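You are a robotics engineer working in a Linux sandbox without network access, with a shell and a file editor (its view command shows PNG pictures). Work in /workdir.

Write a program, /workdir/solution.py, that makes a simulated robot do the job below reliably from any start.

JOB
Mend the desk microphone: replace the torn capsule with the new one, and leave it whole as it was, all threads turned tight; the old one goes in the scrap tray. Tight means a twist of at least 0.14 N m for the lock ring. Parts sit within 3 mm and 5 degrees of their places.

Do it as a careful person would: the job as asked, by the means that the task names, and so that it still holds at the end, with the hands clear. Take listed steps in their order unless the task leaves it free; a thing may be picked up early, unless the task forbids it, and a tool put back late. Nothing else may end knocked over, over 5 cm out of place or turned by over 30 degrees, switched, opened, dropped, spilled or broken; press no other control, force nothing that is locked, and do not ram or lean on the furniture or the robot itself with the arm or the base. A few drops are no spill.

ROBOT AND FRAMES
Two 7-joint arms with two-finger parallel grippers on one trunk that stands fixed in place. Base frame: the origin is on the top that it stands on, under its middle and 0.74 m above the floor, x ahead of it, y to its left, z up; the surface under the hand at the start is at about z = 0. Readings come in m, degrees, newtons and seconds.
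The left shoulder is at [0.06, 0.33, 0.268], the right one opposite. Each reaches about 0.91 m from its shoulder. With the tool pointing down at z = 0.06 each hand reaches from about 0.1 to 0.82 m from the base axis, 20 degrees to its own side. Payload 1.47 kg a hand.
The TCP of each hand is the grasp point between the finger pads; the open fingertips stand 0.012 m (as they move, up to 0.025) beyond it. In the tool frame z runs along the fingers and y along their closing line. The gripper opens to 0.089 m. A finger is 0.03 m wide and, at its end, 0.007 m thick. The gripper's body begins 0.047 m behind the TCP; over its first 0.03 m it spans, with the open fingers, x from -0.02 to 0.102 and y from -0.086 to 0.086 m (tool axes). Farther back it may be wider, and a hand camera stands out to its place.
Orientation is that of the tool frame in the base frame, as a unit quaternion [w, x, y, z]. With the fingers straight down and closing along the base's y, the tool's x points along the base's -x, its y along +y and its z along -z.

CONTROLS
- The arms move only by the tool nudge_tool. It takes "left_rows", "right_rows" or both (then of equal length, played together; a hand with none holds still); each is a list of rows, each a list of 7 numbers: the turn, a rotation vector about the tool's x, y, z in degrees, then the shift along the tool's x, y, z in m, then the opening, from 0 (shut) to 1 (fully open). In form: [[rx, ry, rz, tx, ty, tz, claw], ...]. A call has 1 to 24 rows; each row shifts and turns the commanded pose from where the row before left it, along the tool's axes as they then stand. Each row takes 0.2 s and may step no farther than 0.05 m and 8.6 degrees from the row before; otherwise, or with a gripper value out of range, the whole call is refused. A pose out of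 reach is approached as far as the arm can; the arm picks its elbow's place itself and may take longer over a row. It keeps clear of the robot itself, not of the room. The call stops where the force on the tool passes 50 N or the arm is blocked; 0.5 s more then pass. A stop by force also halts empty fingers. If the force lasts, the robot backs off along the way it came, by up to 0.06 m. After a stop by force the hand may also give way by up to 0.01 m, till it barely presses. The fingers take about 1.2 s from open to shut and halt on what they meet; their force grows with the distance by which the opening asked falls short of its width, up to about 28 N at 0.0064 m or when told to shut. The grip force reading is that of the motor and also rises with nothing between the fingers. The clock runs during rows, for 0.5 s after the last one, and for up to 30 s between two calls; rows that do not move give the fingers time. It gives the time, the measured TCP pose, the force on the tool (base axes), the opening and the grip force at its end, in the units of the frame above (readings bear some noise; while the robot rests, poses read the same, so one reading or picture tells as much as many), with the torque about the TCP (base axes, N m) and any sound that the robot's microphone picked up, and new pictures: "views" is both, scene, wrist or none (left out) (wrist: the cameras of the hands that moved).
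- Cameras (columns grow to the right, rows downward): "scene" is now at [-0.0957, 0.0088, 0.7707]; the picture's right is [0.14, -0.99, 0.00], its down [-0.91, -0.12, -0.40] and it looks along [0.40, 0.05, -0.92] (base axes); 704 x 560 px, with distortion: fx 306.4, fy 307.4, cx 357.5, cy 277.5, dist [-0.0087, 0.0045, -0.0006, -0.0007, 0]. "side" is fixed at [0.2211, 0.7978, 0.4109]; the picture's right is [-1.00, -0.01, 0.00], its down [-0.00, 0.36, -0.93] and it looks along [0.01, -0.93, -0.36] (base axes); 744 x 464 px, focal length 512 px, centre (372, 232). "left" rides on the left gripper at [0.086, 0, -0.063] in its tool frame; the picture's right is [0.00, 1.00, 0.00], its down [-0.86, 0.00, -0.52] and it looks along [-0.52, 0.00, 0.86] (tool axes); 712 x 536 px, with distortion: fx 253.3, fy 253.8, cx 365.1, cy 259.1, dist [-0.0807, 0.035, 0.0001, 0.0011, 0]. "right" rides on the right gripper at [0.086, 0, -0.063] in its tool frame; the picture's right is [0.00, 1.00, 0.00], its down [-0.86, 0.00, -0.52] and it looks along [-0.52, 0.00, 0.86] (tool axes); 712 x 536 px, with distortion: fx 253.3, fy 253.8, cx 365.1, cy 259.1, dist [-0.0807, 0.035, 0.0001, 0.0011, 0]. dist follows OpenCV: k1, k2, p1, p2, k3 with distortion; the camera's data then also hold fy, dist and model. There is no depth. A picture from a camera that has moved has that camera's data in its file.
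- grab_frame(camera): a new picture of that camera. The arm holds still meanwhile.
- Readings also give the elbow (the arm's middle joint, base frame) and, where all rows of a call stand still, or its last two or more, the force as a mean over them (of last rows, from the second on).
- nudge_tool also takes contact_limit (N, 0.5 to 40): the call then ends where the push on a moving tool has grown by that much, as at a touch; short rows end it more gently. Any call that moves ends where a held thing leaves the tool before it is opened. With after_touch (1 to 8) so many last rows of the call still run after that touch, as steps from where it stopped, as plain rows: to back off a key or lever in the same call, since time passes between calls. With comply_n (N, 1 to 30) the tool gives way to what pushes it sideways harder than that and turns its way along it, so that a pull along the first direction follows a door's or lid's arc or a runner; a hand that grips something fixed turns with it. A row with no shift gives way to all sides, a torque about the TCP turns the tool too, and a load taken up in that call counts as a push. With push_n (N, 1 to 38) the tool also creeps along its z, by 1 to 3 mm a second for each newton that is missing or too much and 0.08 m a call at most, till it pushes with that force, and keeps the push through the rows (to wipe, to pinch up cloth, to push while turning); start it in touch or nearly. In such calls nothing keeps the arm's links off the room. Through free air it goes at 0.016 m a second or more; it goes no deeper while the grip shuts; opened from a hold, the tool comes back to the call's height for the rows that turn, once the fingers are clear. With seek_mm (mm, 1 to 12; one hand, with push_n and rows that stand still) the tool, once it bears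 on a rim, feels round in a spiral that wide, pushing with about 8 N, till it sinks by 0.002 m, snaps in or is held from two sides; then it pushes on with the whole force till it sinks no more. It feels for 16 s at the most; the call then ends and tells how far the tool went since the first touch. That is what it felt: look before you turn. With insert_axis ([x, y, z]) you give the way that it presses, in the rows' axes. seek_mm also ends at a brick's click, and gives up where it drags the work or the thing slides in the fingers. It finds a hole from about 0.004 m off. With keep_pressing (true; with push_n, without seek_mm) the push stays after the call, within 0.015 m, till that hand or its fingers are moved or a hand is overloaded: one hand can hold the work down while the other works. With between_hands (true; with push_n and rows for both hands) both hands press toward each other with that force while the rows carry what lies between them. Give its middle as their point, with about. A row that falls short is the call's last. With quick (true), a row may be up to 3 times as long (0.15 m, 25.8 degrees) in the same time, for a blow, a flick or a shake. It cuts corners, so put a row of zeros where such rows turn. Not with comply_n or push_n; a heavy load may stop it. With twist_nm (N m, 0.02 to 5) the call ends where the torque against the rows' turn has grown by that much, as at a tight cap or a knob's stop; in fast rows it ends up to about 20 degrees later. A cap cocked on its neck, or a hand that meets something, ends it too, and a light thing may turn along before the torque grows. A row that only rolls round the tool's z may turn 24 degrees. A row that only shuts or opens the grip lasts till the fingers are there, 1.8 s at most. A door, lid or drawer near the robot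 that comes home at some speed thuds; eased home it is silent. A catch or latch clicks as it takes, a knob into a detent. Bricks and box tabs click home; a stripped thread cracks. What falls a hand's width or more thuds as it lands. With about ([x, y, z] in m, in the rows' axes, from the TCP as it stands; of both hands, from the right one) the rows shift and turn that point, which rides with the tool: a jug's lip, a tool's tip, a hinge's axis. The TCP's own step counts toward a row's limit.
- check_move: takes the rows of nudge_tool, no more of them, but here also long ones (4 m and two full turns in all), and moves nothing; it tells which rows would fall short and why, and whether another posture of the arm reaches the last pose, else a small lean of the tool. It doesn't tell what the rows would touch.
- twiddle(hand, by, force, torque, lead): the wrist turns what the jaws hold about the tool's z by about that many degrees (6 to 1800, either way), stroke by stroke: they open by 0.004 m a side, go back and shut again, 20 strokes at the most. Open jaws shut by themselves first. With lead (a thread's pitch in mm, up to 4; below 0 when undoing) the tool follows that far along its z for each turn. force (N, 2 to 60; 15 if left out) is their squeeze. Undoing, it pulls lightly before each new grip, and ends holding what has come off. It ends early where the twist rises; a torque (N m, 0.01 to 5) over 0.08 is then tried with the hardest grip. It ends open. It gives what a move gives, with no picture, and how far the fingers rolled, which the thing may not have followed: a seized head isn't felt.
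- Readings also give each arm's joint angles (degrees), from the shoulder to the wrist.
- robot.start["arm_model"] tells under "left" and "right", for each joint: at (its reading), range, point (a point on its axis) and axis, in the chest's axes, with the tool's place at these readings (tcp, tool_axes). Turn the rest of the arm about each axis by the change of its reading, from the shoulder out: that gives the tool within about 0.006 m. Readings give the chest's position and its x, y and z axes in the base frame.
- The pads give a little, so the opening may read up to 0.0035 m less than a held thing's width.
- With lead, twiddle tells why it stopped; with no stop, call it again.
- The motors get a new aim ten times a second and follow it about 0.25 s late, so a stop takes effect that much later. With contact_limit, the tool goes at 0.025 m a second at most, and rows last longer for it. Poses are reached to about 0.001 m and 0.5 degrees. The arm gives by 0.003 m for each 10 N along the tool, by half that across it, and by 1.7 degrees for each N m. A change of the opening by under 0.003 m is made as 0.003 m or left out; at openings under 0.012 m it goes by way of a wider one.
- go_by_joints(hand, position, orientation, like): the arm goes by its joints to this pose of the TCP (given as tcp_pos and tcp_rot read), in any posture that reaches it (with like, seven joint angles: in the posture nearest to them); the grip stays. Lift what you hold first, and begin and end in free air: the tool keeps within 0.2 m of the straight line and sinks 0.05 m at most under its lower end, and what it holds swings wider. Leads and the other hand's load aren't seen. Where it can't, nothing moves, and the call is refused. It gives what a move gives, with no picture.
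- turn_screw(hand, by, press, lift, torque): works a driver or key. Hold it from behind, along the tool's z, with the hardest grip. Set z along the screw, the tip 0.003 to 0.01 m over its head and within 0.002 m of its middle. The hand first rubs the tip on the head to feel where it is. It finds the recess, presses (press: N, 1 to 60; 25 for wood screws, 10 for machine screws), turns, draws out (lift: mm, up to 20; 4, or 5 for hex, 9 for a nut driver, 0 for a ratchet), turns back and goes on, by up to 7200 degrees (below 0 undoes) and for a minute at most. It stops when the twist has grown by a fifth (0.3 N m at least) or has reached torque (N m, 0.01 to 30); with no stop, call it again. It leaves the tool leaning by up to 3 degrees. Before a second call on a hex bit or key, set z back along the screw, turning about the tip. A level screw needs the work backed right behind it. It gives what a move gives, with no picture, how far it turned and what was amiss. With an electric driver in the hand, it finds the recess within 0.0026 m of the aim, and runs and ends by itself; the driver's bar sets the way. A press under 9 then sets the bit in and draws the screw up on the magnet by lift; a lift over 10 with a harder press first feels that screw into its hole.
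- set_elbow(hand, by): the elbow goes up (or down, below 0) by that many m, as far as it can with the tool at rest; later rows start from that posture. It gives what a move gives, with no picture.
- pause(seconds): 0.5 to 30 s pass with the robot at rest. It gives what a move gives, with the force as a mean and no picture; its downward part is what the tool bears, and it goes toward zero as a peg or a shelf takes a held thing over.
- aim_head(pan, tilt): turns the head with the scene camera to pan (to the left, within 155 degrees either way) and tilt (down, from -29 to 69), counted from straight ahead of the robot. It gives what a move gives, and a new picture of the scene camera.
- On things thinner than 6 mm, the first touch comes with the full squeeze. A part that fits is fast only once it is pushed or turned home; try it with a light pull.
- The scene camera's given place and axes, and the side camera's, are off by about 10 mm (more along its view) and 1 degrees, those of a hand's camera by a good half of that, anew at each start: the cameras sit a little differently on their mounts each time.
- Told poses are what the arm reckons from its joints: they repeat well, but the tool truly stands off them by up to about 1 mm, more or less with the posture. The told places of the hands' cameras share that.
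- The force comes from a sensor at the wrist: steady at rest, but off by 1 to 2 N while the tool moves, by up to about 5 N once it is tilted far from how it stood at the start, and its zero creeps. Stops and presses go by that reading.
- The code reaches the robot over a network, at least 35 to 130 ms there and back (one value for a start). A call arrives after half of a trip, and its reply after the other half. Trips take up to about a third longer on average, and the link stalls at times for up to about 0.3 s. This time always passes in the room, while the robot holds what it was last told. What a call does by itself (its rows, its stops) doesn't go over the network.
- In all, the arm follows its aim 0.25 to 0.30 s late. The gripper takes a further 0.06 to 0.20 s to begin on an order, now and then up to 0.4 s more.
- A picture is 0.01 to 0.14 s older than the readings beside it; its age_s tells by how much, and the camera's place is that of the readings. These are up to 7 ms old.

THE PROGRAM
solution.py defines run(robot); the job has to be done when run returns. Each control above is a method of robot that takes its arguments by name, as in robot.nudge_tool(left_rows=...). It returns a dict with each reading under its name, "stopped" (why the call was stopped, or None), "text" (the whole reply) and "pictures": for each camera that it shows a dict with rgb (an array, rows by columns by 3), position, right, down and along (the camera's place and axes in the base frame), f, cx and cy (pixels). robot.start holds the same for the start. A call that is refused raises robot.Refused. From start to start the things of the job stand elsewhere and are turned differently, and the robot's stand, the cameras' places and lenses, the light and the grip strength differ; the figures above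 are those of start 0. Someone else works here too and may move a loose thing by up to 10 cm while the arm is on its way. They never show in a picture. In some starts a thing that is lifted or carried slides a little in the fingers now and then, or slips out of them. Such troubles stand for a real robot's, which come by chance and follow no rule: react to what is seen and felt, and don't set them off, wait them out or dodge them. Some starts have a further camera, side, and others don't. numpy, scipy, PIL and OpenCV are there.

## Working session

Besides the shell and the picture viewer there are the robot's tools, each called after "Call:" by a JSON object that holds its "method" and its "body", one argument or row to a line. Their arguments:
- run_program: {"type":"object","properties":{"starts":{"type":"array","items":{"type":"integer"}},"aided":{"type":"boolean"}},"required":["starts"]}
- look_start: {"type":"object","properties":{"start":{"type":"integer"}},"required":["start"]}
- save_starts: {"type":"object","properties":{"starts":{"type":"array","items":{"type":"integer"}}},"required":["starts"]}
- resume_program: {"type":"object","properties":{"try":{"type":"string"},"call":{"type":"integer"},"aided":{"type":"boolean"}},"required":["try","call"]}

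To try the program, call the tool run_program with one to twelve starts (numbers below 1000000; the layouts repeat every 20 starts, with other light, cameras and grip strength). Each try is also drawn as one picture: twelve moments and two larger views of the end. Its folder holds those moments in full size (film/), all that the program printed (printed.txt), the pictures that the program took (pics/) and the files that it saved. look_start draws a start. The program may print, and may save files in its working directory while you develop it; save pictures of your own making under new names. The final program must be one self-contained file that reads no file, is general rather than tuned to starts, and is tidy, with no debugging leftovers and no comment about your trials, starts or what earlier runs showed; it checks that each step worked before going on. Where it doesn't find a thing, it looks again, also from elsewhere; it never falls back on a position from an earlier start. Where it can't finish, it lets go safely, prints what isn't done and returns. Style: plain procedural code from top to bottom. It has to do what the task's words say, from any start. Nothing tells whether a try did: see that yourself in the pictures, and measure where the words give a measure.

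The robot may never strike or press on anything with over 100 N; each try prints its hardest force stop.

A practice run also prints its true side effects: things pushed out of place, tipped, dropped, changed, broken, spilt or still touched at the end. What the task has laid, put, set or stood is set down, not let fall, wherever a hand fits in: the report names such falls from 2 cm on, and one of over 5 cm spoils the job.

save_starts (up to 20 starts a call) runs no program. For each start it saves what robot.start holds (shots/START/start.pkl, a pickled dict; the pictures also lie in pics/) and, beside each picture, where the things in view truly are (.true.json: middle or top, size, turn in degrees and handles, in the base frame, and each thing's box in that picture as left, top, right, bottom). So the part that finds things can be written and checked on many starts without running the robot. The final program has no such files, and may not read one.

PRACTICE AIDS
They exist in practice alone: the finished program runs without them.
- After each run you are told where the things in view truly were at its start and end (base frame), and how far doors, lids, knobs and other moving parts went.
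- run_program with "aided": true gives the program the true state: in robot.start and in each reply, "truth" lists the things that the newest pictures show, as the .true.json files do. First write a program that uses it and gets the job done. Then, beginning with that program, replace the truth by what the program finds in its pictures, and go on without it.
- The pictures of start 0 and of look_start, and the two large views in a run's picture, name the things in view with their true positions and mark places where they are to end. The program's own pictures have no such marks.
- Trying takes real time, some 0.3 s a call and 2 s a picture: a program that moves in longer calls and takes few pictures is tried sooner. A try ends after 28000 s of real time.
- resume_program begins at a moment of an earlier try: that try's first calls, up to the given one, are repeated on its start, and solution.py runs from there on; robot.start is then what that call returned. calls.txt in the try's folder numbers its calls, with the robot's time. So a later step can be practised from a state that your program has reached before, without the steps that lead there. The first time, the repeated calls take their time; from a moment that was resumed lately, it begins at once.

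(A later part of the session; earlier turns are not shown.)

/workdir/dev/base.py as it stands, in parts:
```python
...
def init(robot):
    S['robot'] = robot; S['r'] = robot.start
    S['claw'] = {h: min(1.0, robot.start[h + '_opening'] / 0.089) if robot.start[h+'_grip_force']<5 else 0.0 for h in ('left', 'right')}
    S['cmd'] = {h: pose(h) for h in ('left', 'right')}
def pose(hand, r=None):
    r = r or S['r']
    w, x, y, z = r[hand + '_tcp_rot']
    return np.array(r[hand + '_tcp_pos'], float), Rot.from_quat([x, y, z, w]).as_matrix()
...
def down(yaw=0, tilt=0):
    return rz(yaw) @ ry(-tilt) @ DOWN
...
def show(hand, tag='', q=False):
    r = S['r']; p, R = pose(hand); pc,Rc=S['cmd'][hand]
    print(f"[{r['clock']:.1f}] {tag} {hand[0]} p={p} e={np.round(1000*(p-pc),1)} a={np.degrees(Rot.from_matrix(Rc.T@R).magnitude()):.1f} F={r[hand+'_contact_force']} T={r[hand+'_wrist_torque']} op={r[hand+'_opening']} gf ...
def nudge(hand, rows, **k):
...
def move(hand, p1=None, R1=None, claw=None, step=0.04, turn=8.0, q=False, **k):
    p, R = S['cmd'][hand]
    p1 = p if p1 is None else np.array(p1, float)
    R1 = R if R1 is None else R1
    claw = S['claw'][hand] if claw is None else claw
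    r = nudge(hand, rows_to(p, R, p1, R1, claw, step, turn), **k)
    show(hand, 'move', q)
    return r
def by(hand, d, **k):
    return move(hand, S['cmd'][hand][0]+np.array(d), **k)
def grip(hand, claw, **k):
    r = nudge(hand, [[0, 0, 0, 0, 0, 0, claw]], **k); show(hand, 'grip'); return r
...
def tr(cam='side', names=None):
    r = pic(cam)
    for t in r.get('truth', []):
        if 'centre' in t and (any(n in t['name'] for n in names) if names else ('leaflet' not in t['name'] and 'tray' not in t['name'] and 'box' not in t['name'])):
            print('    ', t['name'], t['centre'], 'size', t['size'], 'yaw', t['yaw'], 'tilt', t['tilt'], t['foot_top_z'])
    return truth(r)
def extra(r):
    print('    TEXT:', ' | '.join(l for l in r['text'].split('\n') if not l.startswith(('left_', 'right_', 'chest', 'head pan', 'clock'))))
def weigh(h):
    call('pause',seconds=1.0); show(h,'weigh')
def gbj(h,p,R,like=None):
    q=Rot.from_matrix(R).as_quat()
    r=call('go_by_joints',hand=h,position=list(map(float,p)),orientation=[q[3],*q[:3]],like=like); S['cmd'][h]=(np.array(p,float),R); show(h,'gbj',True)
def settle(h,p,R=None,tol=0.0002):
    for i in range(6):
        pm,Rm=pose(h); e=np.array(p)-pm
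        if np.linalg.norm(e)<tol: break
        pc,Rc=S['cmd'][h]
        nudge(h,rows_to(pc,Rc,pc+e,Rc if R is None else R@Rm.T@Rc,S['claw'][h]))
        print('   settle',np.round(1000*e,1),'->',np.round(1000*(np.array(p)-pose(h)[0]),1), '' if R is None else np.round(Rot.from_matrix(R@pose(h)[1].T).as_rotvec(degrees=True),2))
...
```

Call:
{"method": "resume_program", "body": {
  "try": "010_start0",
  "call": 203,
  "aided": true
}}

```text
start 0: the program ran to its end; ended at 284 s after 49 calls; force stops 0; side effects: cm capsule is still touched; picture: runs/012_start0/film.png
truly, at the start (base frame, m): microphone body middle [0.206, 0.066, 0.053], turned -37.0 degrees; mesh grille middle [0.206, 0.066, 0.119], turned -37.0 degrees; new capsule middle [0.264, -0.273, 0.007], turned -11.0 degrees; lock ring middle [0.206, 0.066, 0.085], turned -37.0 degrees; scrap tray top [0.225, 0.28, 0.003], turned -90.0 degrees; microphone leaflet middle [0.447, 0.067, 0.133], turned -82.0 degrees; scrap tray middle [0.225, 0.28, 0.013], turned -90.0 degrees
truly, at the end (base frame, m): microphone body middle [0.205, 0.064, 0.053], turned -37.0 degrees; pop screen middle [0.295, -0.01, 0.025], turned -36.0 degrees; mesh grille middle [0.19, -0.11, 0.033], turned -36.0 degrees; new capsule middle [0.46, -0.279, 0.024], turned -83.0 degrees; lock ring middle [0.28, -0.101, 0.008], turned 172.0 degrees; torn capsule middle [0.224, 0.28, 0.023], turned -37.0 degrees; scrap tray top [0.225, 0.28, 0.003], turned -90.0 degrees; microphone leaflet middle [0.447, 0.067, 0.133], turned -82.0 degrees; lint free wipes box middle [0.295, -0.58, 0.03], turned -81.0 degrees; silica gel box middle [0.295, 0.62, 0.03], turned -99.0 degrees; scrap tray middle [0.225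, 0.28, 0.013], turned -90.0 degrees
ve r p=[ 0.481  -0.2773  0.0384] e=[0. 0. 0.] a=0.0 F=[-1.2, -1.1, 0.4] T=[0.15, -0.15, -0.11] op=0.0279 gf=28.2  stopped in row 5 (right hand): the force on the tool changed by as much as was asked; the  
     new capsule [0.461, -0.279, 0.019] size [0.028, 0.014, 0.038] yaw -83.0 tilt 0 [0.0, 0.038]
[265.1] grip r p=[ 0.481  -0.2773  0.0384] e=[0. 0. 0.] a=0.0 F=[-1.1, -1.2, -0.1] T=[0.16, -0.12, -0.11] op=0.0488 gf=0.0   
     new capsule [0.461, -0.279, 0.019] size [0.028, 0.014, 0.038] yaw -83.0 tilt 0 [0.0, 0.038]
     new capsule [0.461, -0.279, 0.019] size [0.028, 0.014, 0.038] yaw -83.0 tilt 0 [0.0, 0.038]
[269.7] move r p=[ 0.5026 -0.2744  0.0707] e=[-1.2  0.1 -0.5] a=0.0 F=[-1.4, -1.0, -0.1] T=[0.13, -0.14, -0.1] op=0.0488 gf=0.0   
     new capsule [0.461, -0.279, 0.019] size [0.028, 0.014, 0.038] yaw -83.0 tilt 0 [0.0, 0.038]
[271.4] move r p=[ 0.4819 -0.2776  0.0386] e=[ 0.9 -0.3  0.2] a=0.0 F=[-1.3, -1.4, 0.1] T=[0.18, -0.17, -0.13] op=0.0488 gf=0.0   
[272.8] grip r p=[ 0.4819 -0.2777  0.0385] e=[ 0.9 -0.4  0.1] a=0.0 F=[-1.3, -1.3, 0.3] T=[0.15, -0.16, -0.11] op=0.0279 gf=27.5   
[273.6] move r p=[ 0.4814 -0.2776  0.0428] e=[ 0.4 -0.3 -0.6] a=0.1 F=[-1.2, -1.2, -0.3] T=[0.16, -0.12, -0.11] op=0.0279 gf=27.7   
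[275.2] move r p=[ 0.4818 -0.2775  0.0386] e=[0. 0. 0.] a=0.0 F=[-1.4, -1.2, 0.3] T=[0.16, -0.15, -0.12] op=0.0279 gf=27.9  stopped in row 5 (right hand): the force on the tool changed by as much as was asked; the  
     new capsule [0.461, -0.28, 0.019] size [0.028, 0.014, 0.038] yaw -83.0 tilt 0 [0.0, 0.038]
[276.5] grip r p=[ 0.4818 -0.2775  0.0386] e=[0. 0. 0.] a=0.0 F=[-1.4, -1.2, 0.2] T=[0.15, -0.17, -0.11] op=0.0488 gf=0.1   
     new capsule [0.461, -0.28, 0.019] size [0.028, 0.014, 0.038] yaw -83.0 tilt 0 [0.0, 0.038]
     new capsule [0.461, -0.28, 0.019] size [0.028, 0.014, 0.038] yaw -83.0 tilt 0 [0.0, 0.038]
[281.1] move r p=[ 0.5035 -0.2746  0.071 ] e=[-1.1  0.1 -0.4] a=0.2 F=[-1.6, -1.1, -0.1] T=[0.16, -0.16, -0.11] op=0.0488 gf=0.0   
     new capsule [0.461, -0.28, 0.019] size [0.028, 0.014, 0.038] yaw -83.0 tilt 0 [0.0, 0.038]
[282.2] move r p=[ 0.4815 -0.2769  0.0387] e=[-0.3  0.6  0.1] a=0.1 F=[-1.1, -1.3, 0.2] T=[0.16, -0.14, -0.11] op=0.0488 gf=0.1   
[283.6] grip r p=[ 0.4817 -0.277   0.0387] e=[-0.1  0.5  0.1] a=0.1 F=[-1.1, -1.2, 0.3] T=[0.13, -0.13, -0.09] op=0.0279 gf=27.8   
[284.4] move r p=[ 0.4812 -0.2769  0.0437] e=[-0.6  0.6  0.1] a=0.1 F=[-1.5, -1.1, -0.2] T=[0.16, -0.17, -0.11] op=0.0279 gf=27.6
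```

```bash
cd /workdir; d=$(ls -d runs/* | tail -1); echo $d; cat $d/printed.txt | cut -c1-130 | head -34; tail -1 $d/calls.txt
```

```text
runs/012_start0
     new capsule [0.465, -0.279, 0.007] size [0.028, 0.014, 0.038] yaw -84.0 tilt 92 [-0.001, 0.014]
[236.0] move r p=[ 0.446  -0.2819  0.0693] e=[-0.4 -0.6  0.9] a=0.2 F=[1.8, -0.2, -0.8] T=[0.01, 0.05, 0.06] op=0.0279 gf=27.9   
[239.0] move r p=[ 0.4814 -0.2779  0.0688] e=[ 0.2 -0.9  1.1] a=0.4 F=[-1.4, -0.8, 0.0] T=[0.11, -0.19, -0.08] op=0.0279 gf=27.6 [
     new capsule [0.459, -0.28, 0.049] size [0.028, 0.014, 0.038] yaw -84.0 tilt 3 [0.03, 0.069]
[239.9] move r p=[ 0.4819 -0.2775  0.0437] e=[ 0.7 -0.5  1. ] a=0.5 F=[-1.0, -0.8, -0.2] T=[0.12, -0.12, -0.07] op=0.0279 gf=28.0 
[241.5] move r p=[ 0.4811 -0.2778  0.0383] e=[0. 0. 0.] a=0.0 F=[-1.2, -1.2, 0.3] T=[0.16, -0.14, -0.11] op=0.0279 gf=28.0  stoppe
     new capsule [0.459, -0.28, 0.019] size [0.028, 0.014, 0.038] yaw -84.0 tilt 3 [0.0, 0.039]
[242.8] grip r p=[ 0.481  -0.2778  0.0383] e=[-0.1  0.   0. ] a=0.0 F=[-1.3, -1.2, 0.1] T=[0.16, -0.16, -0.11] op=0.0484 gf=0.0   
     new capsule [0.46, -0.281, 0.019] size [0.028, 0.014, 0.038] yaw -84.0 tilt 0 [0.0, 0.038]
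     new capsule [0.46, -0.281, 0.019] size [0.028, 0.014, 0.038] yaw -84.0 tilt 0 [0.0, 0.038]
[247.6] move r p=[ 0.5032 -0.275   0.0703] e=[-0.7  0.  -0.8] a=0.0 F=[-1.4, -1.0, -0.1] T=[0.13, -0.14, -0.09] op=0.0484 gf=0.0  
     new capsule [0.46, -0.281, 0.019] size [0.028, 0.014, 0.038] yaw -84.0 tilt 0 [0.0, 0.038]
[248.7] move r p=[ 0.4803 -0.2769  0.0386] e=[-0.8  0.9  0.3] a=0.0 F=[-1.4, -0.9, 0.0] T=[0.13, -0.17, -0.09] op=0.0484 gf=0.1   
[250.1] grip r p=[ 0.4803 -0.277   0.0386] e=[-0.8  0.8  0.3] a=0.0 F=[-1.2, -1.3, 0.5] T=[0.16, -0.15, -0.11] op=0.0279 gf=27.6  
[250.9] move r p=[ 0.4813 -0.277   0.0433] e=[0.2 0.8 0. ] a=0.0 F=[-1.6, -1.1, -0.2] T=[0.15, -0.18, -0.08] op=0.0279 gf=27.4   
[252.5] move r p=[ 0.4814 -0.2769  0.0388] e=[0. 0. 0.] a=0.0 F=[-1.5, -1.3, 0.7] T=[0.17, -0.15, -0.11] op=0.0279 gf=27.7  stoppe
     new capsule [0.461, -0.279, 0.019] size [0.028, 0.014, 0.038] yaw -83.0 tilt 1 [0.0, 0.038]
[253.8] grip r p=[ 0.4814 -0.2769  0.0388] e=[0. 0. 0.] a=0.0 F=[-1.2, -1.2, 0.3] T=[0.17, -0.15, -0.12] op=0.0488 gf=0.0   
     new capsule [0.461, -0.28, 0.019] size [0.028, 0.014, 0.038] yaw -83.0 tilt 0 [0.0, 0.038]
     new capsule [0.461, -0.28, 0.019] size [0.028, 0.014, 0.038] yaw -83.0 tilt 0 [0.0, 0.038]
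[258.6] move r p=[ 0.5031 -0.2739  0.071 ] e=[-1.1  0.2 -0.6] a=0.0 F=[-1.5, -1.1, -0.2] T=[0.14, -0.15, -0.1] op=0.0488 gf=0.0   
     new capsule [0.461, -0.28, 0.019] size [0.028, 0.014, 0.038] yaw -83.0 tilt 0 [0.0, 0.038]
[259.7] move r p=[ 0.4808 -0.277   0.0382] e=[-0.6 -0.1 -0.6] a=0.0 F=[-1.6, -1.1, 0.3] T=[0.14, -0.22, -0.1] op=0.0488 gf=0.1   
[261.3] grip r p=[ 0.4809 -0.277   0.0385] e=[-0.5 -0.1 -0.3] a=0.0 F=[-1.3, -1.3, 0.4] T=[0.17, -0.16, -0.11] op=0.0279 gf=27.9  
[262.1] move r p=[ 0.4806 -0.2773  0.0436] e=[-0.8 -0.4 -0.2] a=0.0 F=[-1.4, -1.1, -0.4] T=[0.14, -0.14, -0.12] op=0.0279 gf=28.3 
[263.8] move r p=[ 0.481  -0.2773  0.0384] e=[0. 0. 0.] a=0.0 F=[-1.2, -1.1, 0.4] T=[0.15, -0.15, -0.11] op=0.0279 gf=28.2  stoppe
     new capsule [0.461, -0.279, 0.019] size [0.028, 0.014, 0.038] yaw -83.0 tilt 0 [0.0, 0.038]
[265.1] grip r p=[ 0.481  -0.2773  0.0384] e=[0. 0. 0.] a=0.0 F=[-1.1, -1.2, -0.1] T=[0.16, -0.12, -0.11] op=0.0488 gf=0.0   
     new capsule [0.461, -0.279, 0.019] size [0.028, 0.014, 0.038] yaw -83.0 tilt 0 [0.0, 0.038]
     new capsule [0.461, -0.279, 0.019] size [0.028, 0.014, 0.038] yaw -83.0 tilt 0 [0.0, 0.038]
[269.7] move r p=[ 0.5026 -0.2744  0.0707] e=[-1.2  0.1 -0.5] a=0.0 F=[-1.4, -1.0, -0.1] T=[0.13, -0.14, -0.1] op=0.0488 gf=0.0   
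     new capsule [0.461, -0.279, 0.019] size [0.028, 0.014, 0.038] yaw -83.0 tilt 0 [0.0, 0.038]
[271.4] move r p=[ 0.4819 -0.2776  0.0386] e=[ 0.9 -0.3  0.2] a=0.0 F=[-1.3, -1.4, 0.1] T=[0.18, -0.17, -0.13] op=0.0488 gf=0.0   
[272.8] grip r p=[ 0.4819 -0.2777  0.0385] e=[ 0.9 -0.4  0.1] a=0.0 F=[-1.3, -1.3, 0.3] T=[0.15, -0.16, -0.11] op=0.0279 gf=27.5  
252 284.4 s nudge_tool
```

```bash
cd /workdir
cat > solution.py <<'E'
import sys; sys.path.insert(0,'/workdir/dev')
from base import *
def run(robot):
    init(robot)
    h='right'
    by(h,[0,0,-0.01],step=0.002,contact_limit=2); grip(h,0.55); R2=pose(h)[1]
    by(h,-R2[:,2]*0.04); by(h,[0,0,0.04])
    move(h,[0.46,-0.28,0.09],down(-83)); T=tr(h,['new'])['new capsule']
    w=np.array([*T['centre'][:2],0.037])
    move(h,w,down(T['yaw'])); grip(h,0); tr(h,['new'])
    by(h,[0,0,0.14])
    R=down(-217); m=np.array([0.2047,0.0645,0.149])
    gbj(h,m+[0,0,0.03],R,[70,0,0,130,0,50,100]); tr(h,['new','body'])
    move(h,m,R); settle(h,m,tol=0.0005); tr(h,['new','body'])
    for dx,dy in [(0,0),(0,1),(0,2),(0,-1),(0,-2),(1,0),(2,0),(-1,0),(-2,0)]:
        t=m+R@np.array([dx,dy,0])/1000-[0,0,0.002]
        move(h,t); settle(h,t,tol=0.0005)
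        print('OFFSET',dx,dy,np.round(1000*R.T@(pose(h)[0]-m),1))
        by(h,[0,0,-0.014],step=0.001,contact_limit=2); print('   AT',np.round(1000*R.T@(pose(h)[0]-m),1))
        move(h,t)
E
```

```text
(no output)
```

Call:
{"method": "resume_program", "body": {
  "try": "012_start0",
  "call": 252,
  "aided": true
}}

```text
start 0: the program ran to its end; ended at 361 s after 69 calls; force stops 0; side effects: cm capsule is still touched; picture: runs/013_start0/film.png
truly, at the start (base frame, m): microphone body middle [0.206, 0.066, 0.053], turned -37.0 degrees; mesh grille middle [0.206, 0.066, 0.119], turned -37.0 degrees; new capsule middle [0.264, -0.273, 0.007], turned -11.0 degrees; lock ring middle [0.206, 0.066, 0.085], turned -37.0 degrees; scrap tray top [0.225, 0.28, 0.003], turned -90.0 degrees; microphone leaflet middle [0.447, 0.067, 0.133], turned -82.0 degrees; scrap tray middle [0.225, 0.28, 0.013], turned -90.0 degrees
truly, at the end (base frame, m): microphone body middle [0.205, 0.064, 0.053], turned -37.0 degrees; pop screen middle [0.295, -0.01, 0.025], turned -36.0 degrees; mesh grille middle [0.19, -0.11, 0.033], turned -36.0 degrees; new capsule middle [0.202, 0.066, 0.129], turned 143.0 degrees; lock ring middle [0.28, -0.101, 0.008], turned 172.0 degrees; torn capsule middle [0.224, 0.28, 0.023], turned -37.0 degrees; scrap tray top [0.225, 0.28, 0.003], turned -90.0 degrees; microphone leaflet middle [0.447, 0.067, 0.133], turned -82.0 degrees; scrap tray middle [0.225, 0.28, 0.013], turned -90.0 degrees; silica gel box middle [0.295, 0.62, 0.03], turned -99.0 degrees
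 [1.  0.3 2.4]
[339.1] move r p=[0.2053 0.064  0.1365] e=[0. 0. 0.] a=0.0 F=[0.2, 0.0, 0.6] T=[-0.02, 0.03, -0.01] op=0.0121 gf=28.2  stopped in row 14 (right hand): the force on the tool changed by as much as was asked; the 
   AT [ 0.8  0.  12.5]
[339.9] move r p=[0.2056 0.0635 0.1468] e=[ 0.1 -0.4 -0.2] a=0.1 F=[0.0, -0.1, -0.6] T=[0.01, 0.0, -0.02] op=0.0121 gf=27.8   
[340.8] move r p=[0.2065 0.0628 0.1467] e=[ 0.2 -0.5 -0.3] a=0.1 F=[0.0, -0.2, -0.2] T=[0.02, 0.01, -0.02] op=0.0121 gf=28.0   
   settle [-0.2  0.5  0.3] -> [-0.1  0.4  0.3] 
   settle [-0.1  0.4  0.3] -> [-0.1 -0.6 -0.4] 
   settle [-0.1 -0.6 -0.4] -> [0.6 0.8 0.7] 
   settle [0.6 0.8 0.7] -> [-0.  -0.8 -0.9] 
   settle [-0.  -0.8 -0.9] -> [-0.2 -0.2  0.2] 
OFFSET 2 0 [ 2.  -0.3  2.2]
[347.2] move r p=[0.2059 0.0642 0.1415] e=[0. 0. 0.] a=0.0 F=[-0.3, 0.2, 0.8] T=[0.03, 0.03, -0.02] op=0.0121 gf=28.1  stopped in row 8 (right hand): the force on the tool changed by as much as was asked; the  
   AT [ 1.1 -0.5  7.5]
[348.0] move r p=[0.2074 0.0621 0.1464] e=[ 1.1 -1.2 -0.6] a=0.1 F=[0.1, 0.0, -0.2] T=[0.0, 0.02, -0.01] op=0.0121 gf=28.2   
[348.8] move r p=[0.2048 0.0638 0.1474] e=[ 0.9 -1.3  0.4] a=0.0 F=[-0.1, 0.0, -0.4] T=[0.0, -0.02, -0.01] op=0.0121 gf=27.9   
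   settle [-0.9  1.3 -0.4] -> [ 0.3 -0.2  0.1] 
OFFSET -1 0 [-1.4  0.   2.1]
[351.7] move r p=[0.2037 0.0653 0.1427] e=[0. 0. 0.] a=0.0 F=[0.0, 0.0, 0.4] T=[0.01, 0.02, -0.02] op=0.0121 gf=28.4  stopped in row 7 (right hand): the force on the tool changed by as much as was asked; the  
   AT [-1.3 -0.   6.3]
[352.5] move r p=[0.2038 0.0653 0.1469] e=[-0.1  0.2 -0.1] a=0.0 F=[0.1, 0.0, -0.3] T=[0.01, 0.02, -0.01] op=0.0121 gf=27.4   
[353.3] move r p=[0.2038 0.0654 0.1468] e=[ 0.7 -0.3 -0.2] a=0.0 F=[-0.1, 0.3, -0.4] T=[-0.02, 0.0, -0.01] op=0.0121 gf=28.1   
   settle [-0.7  0.3  0.2] -> [ 0.6 -0.5 -0.6] 
   settle [ 0.6 -0.5 -0.6] -> [-0.5  0.5  0.9] 
   settle [-0.5  0.5  0.9] -> [ 0.4 -0.4 -0.2] 
   settle [ 0.4 -0.4 -0.2] -> [ 0.4 -0.4 -0.2] 
   settle [ 0.4 -0.4 -0.2] -> [-0.8  0.6  0.1] 
   settle [-0.8  0.6  0.1] -> [ 0.5 -0.2  0.1] 
OFFSET -2 0 [-2.5  0.1  2.1]
[360.2] move r p=[0.2029 0.066  0.1427] e=[0. 0. 0.] a=0.0 F=[-0.2, -0.1, 0.7] T=[-0.02, 0.0, -0.02] op=0.0121 gf=28.0  stopped in row 7 (right hand): the force on the tool changed by as much as was asked; the  
   AT [-2.3 -0.1  6.3]
[361.0] move r p=[0.2027 0.0659 0.147 ] e=[-0.4  0.2  0. ] a=0.0 F=[-0.1, 0.0, -0.4] T=[0.01, -0.02, -0.02] op=0.0121 gf=28.4
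```

```bash
cd /workdir; d=$(ls -d runs/* | tail -1); echo $d; head -24 $d/printed.txt | grep -E "capsule|body" | cut -c1-170; grep -A3 OFFSET $d/printed.txt | grep -v '^--' | cut -c1-120; tail -1 $d/calls.txt
```

```text
runs/013_start0
     new capsule [0.461, -0.279, 0.019] size [0.028, 0.014, 0.038] yaw -83.0 tilt 0 [0.0, 0.038]
     new capsule [0.46, -0.279, 0.019] size [0.028, 0.014, 0.038] yaw -83.0 tilt 0 [0.0, 0.038]
     microphone body [0.205, 0.064, 0.053] size [0.132, 0.132, 0.106] yaw -37.0 tilt 0 [0.0, 0.106]
     new capsule [0.205, 0.064, 0.161] size [0.028, 0.014, 0.038] yaw 143.0 tilt 0 [0.143, 0.18]
     microphone body [0.205, 0.064, 0.053] size [0.132, 0.132, 0.106] yaw -37.0 tilt 0 [0.0, 0.106]
     new capsule [0.204, 0.064, 0.131] size [0.028, 0.014, 0.038] yaw 143.0 tilt 0 [0.112, 0.149]
OFFSET 0 0 [-0.2  0.   1.7]
[310.1] move r p=[0.2053 0.0647 0.1414] e=[0. 0. 0.] a=0.0 F=[0.1, 0.0, -0.1] T=[-0.03, 0.0, -0.02] op=0.0121 gf=27.8  s
   AT [ 0.4 -0.5  7.6]
[311.0] move r p=[0.204  0.0645 0.1475] e=[-0.7  0.   0.5] a=0.0 F=[0.0, 0.0, -0.4] T=[-0.01, 0.0, -0.01] op=0.0121 gf=2
OFFSET 0 1 [-0.3  1.   2. ]
[316.5] move r p=[0.204  0.0634 0.1429] e=[0. 0. 0.] a=0.0 F=[0.5, 0.5, -0.1] T=[0.01, 0.0, -0.01] op=0.0121 gf=28.3  st
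   AT [0.1 1.3 6.1]
[317.3] move r p=[0.2039 0.0633 0.1467] e=[-0.2 -0.4 -0.3] a=0.0 F=[0.0, 0.1, -0.3] T=[-0.02, 0.03, -0.02] op=0.0121 gf=
OFFSET 0 2 [0.9 2.  1.9]
[325.0] move r p=[0.2037 0.0625 0.1426] e=[0. 0. 0.] a=0.0 F=[0.1, -0.4, 0.4] T=[0.01, 0.02, 0.0] op=0.0121 gf=27.7  sto
   AT [0.4 2.2 6.4]
[325.8] move r p=[0.2035 0.0625 0.147 ] e=[ 0.  -0.4  0. ] a=0.0 F=[0.0, 0.1, -0.5] T=[-0.02, 0.01, -0.02] op=0.0121 gf=
OFFSET 0 -1 [-0.1 -1.2  1.8]
[328.9] move r p=[0.2052 0.0654 0.1421] e=[0. 0. 0.] a=0.0 F=[-0.1, -0.1, 0.0] T=[-0.02, 0.0, -0.01] op=0.0121 gf=28.2  
   AT [-0.1 -1.   6.9]
[329.7] move r p=[0.2051 0.065  0.1472] e=[-0.2 -0.3  0.2] a=0.1 F=[0.0, 0.0, -0.2] T=[0.0, 0.0, -0.02] op=0.0121 gf=28.
OFFSET 0 -2 [ 0.1 -2.3  2.2]
[332.5] move r p=[0.206  0.0662 0.1429] e=[0. 0. 0.] a=0.0 F=[0.0, -0.1, 0.5] T=[0.03, 0.03, -0.01] op=0.0121 gf=28.3  s
   AT [ 0.  -2.1  6.1]
[333.3] move r p=[0.2058 0.0661 0.1469] e=[-0.1  0.  -0.1] a=0.0 F=[-0.1, 0.1, -0.1] T=[-0.01, 0.0, -0.01] op=0.0121 gf=
OFFSET 1 0 [1.  0.3 2.4]
[339.1] move r p=[0.2053 0.064  0.1365] e=[0. 0. 0.] a=0.0 F=[0.2, 0.0, 0.6] T=[-0.02, 0.03, -0.01] op=0.0121 gf=28.2  s
   AT [ 0.8  0.  12.5]
[339.9] move r p=[0.2056 0.0635 0.1468] e=[ 0.1 -0.4 -0.2] a=0.1 F=[0.0, -0.1, -0.6] T=[0.01, 0.0, -0.02] op=0.0121 gf=2
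OFFSET 2 0 [ 2.  -0.3  2.2]
[347.2] move r p=[0.2059 0.0642 0.1415] e=[0. 0. 0.] a=0.0 F=[-0.3, 0.2, 0.8] T=[0.03, 0.03, -0.02] op=0.0121 gf=28.1  s
   AT [ 1.1 -0.5  7.5]
[348.0] move r p=[0.2074 0.0621 0.1464] e=[ 1.1 -1.2 -0.6] a=0.1 F=[0.1, 0.0, -0.2] T=[0.0, 0.02, -0.01] op=0.0121 gf=28
OFFSET -1 0 [-1.4  0.   2.1]
[351.7] move r p=[0.2037 0.0653 0.1427] e=[0. 0. 0.] a=0.0 F=[0.0, 0.0, 0.4] T=[0.01, 0.02, -0.02] op=0.0121 gf=28.4  st
   AT [-1.3 -0.   6.3]
[352.5] move r p=[0.2038 0.0653 0.1469] e=[-0.1  0.2 -0.1] a=0.0 F=[0.1, 0.0, -0.3] T=[0.01, 0.02, -0.01] op=0.0121 gf=2
OFFSET -2 0 [-2.5  0.1  2.1]
[360.2] move r p=[0.2029 0.066  0.1427] e=[0. 0. 0.] a=0.0 F=[-0.2, -0.1, 0.7] T=[-0.02, 0.0, -0.02] op=0.0121 gf=28.0  
   AT [-2.3 -0.1  6.3]
[361.0] move r p=[0.2027 0.0659 0.147 ] e=[-0.4  0.2  0. ] a=0.0 F=[-0.1, 0.0, -0.4] T=[0.01, -0.02, -0.02] op=0.0121 gf
321 361.0 s nudge_tool
```

```bash
cd /workdir
cat > solution.py <<'E'
import sys; sys.path.insert(0,'/workdir/dev')
from base import *
def run(robot):
    init(robot)
    h='right'
    by(h,[0.0,0.001,-0.003])
    r=nudge(h,[[0,0,0,0,0,0,0]]*3,push_n=25,seek_mm=4); show(h,'seek'); extra(r); tr(h,['new','body'])
    weigh(h)
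    by(h,[0,0,0.001]);by(h,[0,0,0.001]);by(h,[0,0,0.001]);by(h,[0,0,0.001]); tr(h,['new','body'])
E
```

```text
(no output)
```

Call:
{"method": "resume_program", "body": {
  "try": "013_start0",
  "call": 321,
  "aided": true
}}

```text
start 0: the program ran to its end; ended at 374 s after 9 calls; force stops 0; side effects: cm capsule is still touched; picture: runs/014_start0/film.png
truly, at the start (base frame, m): microphone body middle [0.206, 0.066, 0.053], turned -37.0 degrees; mesh grille middle [0.206, 0.066, 0.119], turned -37.0 degrees; new capsule middle [0.264, -0.273, 0.007], turned -11.0 degrees; lock ring middle [0.206, 0.066, 0.085], turned -37.0 degrees; scrap tray top [0.225, 0.28, 0.003], turned -90.0 degrees; microphone leaflet middle [0.447, 0.067, 0.133], turned -82.0 degrees; scrap tray middle [0.225, 0.28, 0.013], turned -90.0 degrees
truly, at the end (base frame, m): microphone body middle [0.205, 0.064, 0.053], turned -37.0 degrees; pop screen middle [0.295, -0.01, 0.025], turned -36.0 degrees; mesh grille middle [0.19, -0.11, 0.033], turned -36.0 degrees; new capsule middle [0.205, 0.064, 0.122], turned 143.0 degrees; lock ring middle [0.28, -0.101, 0.008], turned 172.0 degrees; torn capsule middle [0.224, 0.28, 0.023], turned -37.0 degrees; scrap tray top [0.225, 0.28, 0.003], turned -90.0 degrees; microphone leaflet middle [0.447, 0.067, 0.133], turned -82.0 degrees; scrap tray middle [0.225, 0.28, 0.013], turned -90.0 degrees; silica gel box middle [0.295, 0.62, 0.03], turned -99.0 degrees
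[361.5] move r p=[0.203  0.0669 0.1474] e=[0.  0.8 0.4] a=0.2 F=[0.1, 0.2, 0.0] T=[-0.02, 0.02, -0.01] op=0.0121 gf=28.2   
[369.3] seek r p=[0.2054 0.0641 0.1393] e=[0. 0. 0.] a=0.0 F=[-0.1, 0.2, 0.5] T=[-0.01, 0.0, -0.01] op=0.0121 gf=28.0  stopped in row 3 (right hand): it sank and bears again, or is held from two sides; the com 
    TEXT: right joints allow a turn about the tool's z of: [70.0, -280.0] | the right tool went since the first touch: [0.0023, -0.0029, -0.0067] | stopped in row 3 (right hand): it sank and bears again, or is held from two sides; the commanded pose is now the measured one
     microphone body [0.205, 0.064, 0.053] size [0.132, 0.132, 0.106] yaw -37.0 tilt 0 [0.0, 0.106]
     new capsule [0.205, 0.064, 0.118] size [0.028, 0.014, 0.038] yaw 143.0 tilt 0 [0.099, 0.137]
[371.0] weigh r p=[0.2056 0.064  0.1393] e=[ 0.2 -0.1  0. ] a=0.2 F=[-0.4, -0.2, 1.1] T=[0.01, 0.02, -0.01] op=0.0121 gf=28.1   
[371.8] move r p=[0.2057 0.0641 0.1401] e=[ 0.3  0.  -0.2] a=0.1 F=[-0.2, 0.1, -0.3] T=[-0.01, -0.01, -0.01] op=0.0121 gf=27.1   
[372.6] move r p=[0.2058 0.0642 0.1414] e=[0.4 0.1 0.1] a=0.2 F=[-0.1, -0.1, -0.4] T=[0.0, 0.0, -0.01] op=0.0121 gf=28.5   
[373.4] move r p=[0.2057 0.0642 0.1422] e=[ 0.3  0.1 -0.1] a=0.2 F=[-0.3, -0.2, -0.4] T=[0.02, -0.02, -0.01] op=0.0121 gf=27.8   
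[374.2] move r p=[0.2054 0.0643 0.1434] e=[0.  0.2 0.1] a=0.2 F=[-0.2, -0.1, -0.5] T=[0.0, -0.02, -0.02] op=0.0121 gf=28.0   
     microphone body [0.205, 0.064, 0.053] size [0.132, 0.132, 0.106] yaw -37.0 tilt 0 [0.0, 0.106]
     new capsule [0.205, 0.064, 0.122] size [0.028, 0.014, 0.038] yaw 143.0 tilt 0 [0.103, 0.141]
```

```bash
cd /workdir; ls; cat dev/base.py; cat solution.py; ls runs
```

```text
dev
my
pics
runs
shots
solution.py
start0
import numpy as np, cv2, pickle, os, sys
from scipy.spatial.transform import Rotation as Rot
np.set_printoptions(precision=4, suppress=True, linewidth=160)
S = {}
def init(robot):
    S['robot'] = robot; S['r'] = robot.start
    S['claw'] = {h: min(1.0, robot.start[h + '_opening'] / 0.089) if robot.start[h+'_grip_force']<5 else 0.0 for h in ('left', 'right')}
    S['cmd'] = {h: pose(h) for h in ('left', 'right')}
def pose(hand, r=None):
    r = r or S['r']
    w, x, y, z = r[hand + '_tcp_rot']
    return np.array(r[hand + '_tcp_pos'], float), Rot.from_quat([x, y, z, w]).as_matrix()
def rz(d): return Rot.from_euler('z', d, degrees=True).as_matrix()
def ry(d): return Rot.from_euler('y', d, degrees=True).as_matrix()
def rx(d): return Rot.from_euler('x', d, degrees=True).as_matrix()
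DOWN = np.diag([-1., 1, -1])
def down(yaw=0, tilt=0):
    return rz(yaw) @ ry(-tilt) @ DOWN
def rows_to(p, R, p1, R1, claw, step=0.04, turn=8.0, n=None):
    rv = Rot.from_matrix(R.T @ R1).as_rotvec()
    n = n or max(1, int(np.ceil(max(np.linalg.norm(p1 - p) / step, np.degrees(np.linalg.norm(rv)) / turn))))
    rows = []
    for i in range(n):
        Ri = R @ Rot.from_rotvec(rv * i / n).as_matrix()
        rows.append([*np.degrees(rv / n), *(Ri.T @ (p1 - p) / n), claw])
    return [[float(v) for v in r] for r in rows]
def call(name, **k):
    r = getattr(S['robot'], name)(**k)
    if 'left_tcp_pos' in r: S['r'] = r
    if name in ('twiddle','go_by_joints'): S['cmd'][k['hand']]=pose(k['hand'])
    return r
def show(hand, tag='', q=False):
    r = S['r']; p, R = pose(hand); pc,Rc=S['cmd'][hand]
    print(f"[{r['clock']:.1f}] {tag} {hand[0]} p={p} e={np.round(1000*(p-pc),1)} a={np.degrees(Rot.from_matrix(Rc.T@R).magnitude()):.1f} F={r[hand+'_contact_force']} T={r[hand+'_wrist_torque']} op={r[hand+'_opening']} gf={r[hand+'_grip_force']}", r[hand+'_joint angles'] if q else '', (r['stopped'] or '')[:90], [l for l in r['text'].split('\n') if 'sound' in l.lower() or 'heard' in l.lower()] or '')
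def nudge(hand, rows, **k):
    for i in range(0, len(rows), 24):
        r = call('nudge_tool', **{hand + '_rows': rows[i:i + 24]}, **k)
        p,R=S['cmd'][hand]
        for w in rows[i:i+24]:
            p=p+R@np.array(w[3:6]); R=R@Rot.from_rotvec(w[:3],degrees=True).as_matrix()
        S['cmd'][hand]=(p,R)
        if r['stopped'] or 'push_n' in k or 'comply_n' in k or np.linalg.norm(p-pose(hand)[0])>0.004:
            if not r['stopped']: extra(r)
            S['cmd'][hand]=pose(hand)
            break
    S['claw'][hand] = rows[-1][6]
    return r
def move(hand, p1=None, R1=None, claw=None, step=0.04, turn=8.0, q=False, **k):
    p, R = S['cmd'][hand]
    p1 = p if p1 is None else np.array(p1, float)
    R1 = R if R1 is None else R1
    claw = S['claw'][hand] if claw is None else claw
    r = nudge(hand, rows_to(p, R, p1, R1, claw, step, turn), **k)
    show(hand, 'move', q)
    return r
def by(hand, d, **k):
    return move(hand, S['cmd'][hand][0]+np.array(d), **k)
def grip(hand, claw, **k):
    r = nudge(hand, [[0, 0, 0, 0, 0, 0, claw]], **k); show(hand, 'grip'); return r
def roll(hand, deg, lead=0, per=20, **k):
    n=int(np.ceil(abs(deg)/per))
    r=nudge(hand,[[0,0,deg/n,0,0,lead*deg/n/360,S['claw'][hand]]]*n,**k); show(hand,f'roll{deg}'); return r
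CAM_P = np.array([0.086, 0, -0.063]); CAM_A = np.array([-0.52, 0, 0.855])
def cam_at(target, dist, R):
    return np.array(target) - dist * (R @ CAM_A) - R @ CAM_P
def truth(r=None):
    r = r or S['r']
    return {t['name']: t for t in r.get('truth', []) if 'centre' in t}
def pic(cam):
    return call('grab_frame', camera=cam)
def tr(cam='side', names=None):
    r = pic(cam)
    for t in r.get('truth', []):
        if 'centre' in t and (any(n in t['name'] for n in names) if names else ('leaflet' not in t['name'] and 'tray' not in t['name'] and 'box' not in t['name'])):
            print('    ', t['name'], t['centre'], 'size', t['size'], 'yaw', t['yaw'], 'tilt', t['tilt'], t['foot_top_z'])
    return truth(r)
def extra(r):
    print('    TEXT:', ' | '.join(l for l in r['text'].split('\n') if not l.startswith(('left_', 'right_', 'chest', 'head pan', 'clock'))))
def weigh(h):
    call('pause',seconds=1.0); show(h,'weigh')
def gbj(h,p,R,like=None):
    q=Rot.from_matrix(R).as_quat()
    r=call('go_by_joints',hand=h,position=list(map(float,p)),orientation=[q[3],*q[:3]],like=like); S['cmd'][h]=(np.array(p,float),R); show(h,'gbj',True)
def settle(h,p,R=None,tol=0.0002):
    for i in range(6):
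        pm,Rm=pose(h); e=np.array(p)-pm
        if np.linalg.norm(e)<tol: break
        pc,Rc=S['cmd'][h]
        nudge(h,rows_to(pc,Rc,pc+e,Rc if R is None else R@Rm.T@Rc,S['claw'][h]))
        print('   settle',np.round(1000*e,1),'->',np.round(1000*(np.array(p)-pose(h)[0]),1), '' if R is None else np.round(Rot.from_matrix(R@pose(h)[1].T).as_rotvec(degrees=True),2))
def uv(a): return np.array([np.cos(np.radians(a)),np.sin(np.radians(a)),0])
import sys; sys.path.insert(0,'/workdir/dev')
from base import *
def run(robot):
    init(robot)
    h='right'
    by(h,[0.0,0.001,-0.003])
    r=nudge(h,[[0,0,0,0,0,0,0]]*3,push_n=25,seek_mm=4); show(h,'seek'); extra(r); tr(h,['new','body'])
    weigh(h)
    by(h,[0,0,0.001]);by(h,[0,0,0.001]);by(h,[0,0,0.001]);by(h,[0,0,0.001]); tr(h,['new','body'])
002_start0
003_start0
004_start0
005_start0
006_start0
007_start0
008_start0
009_start0
010_start0
011_start0
012_start0
013_start0
014_start0
```

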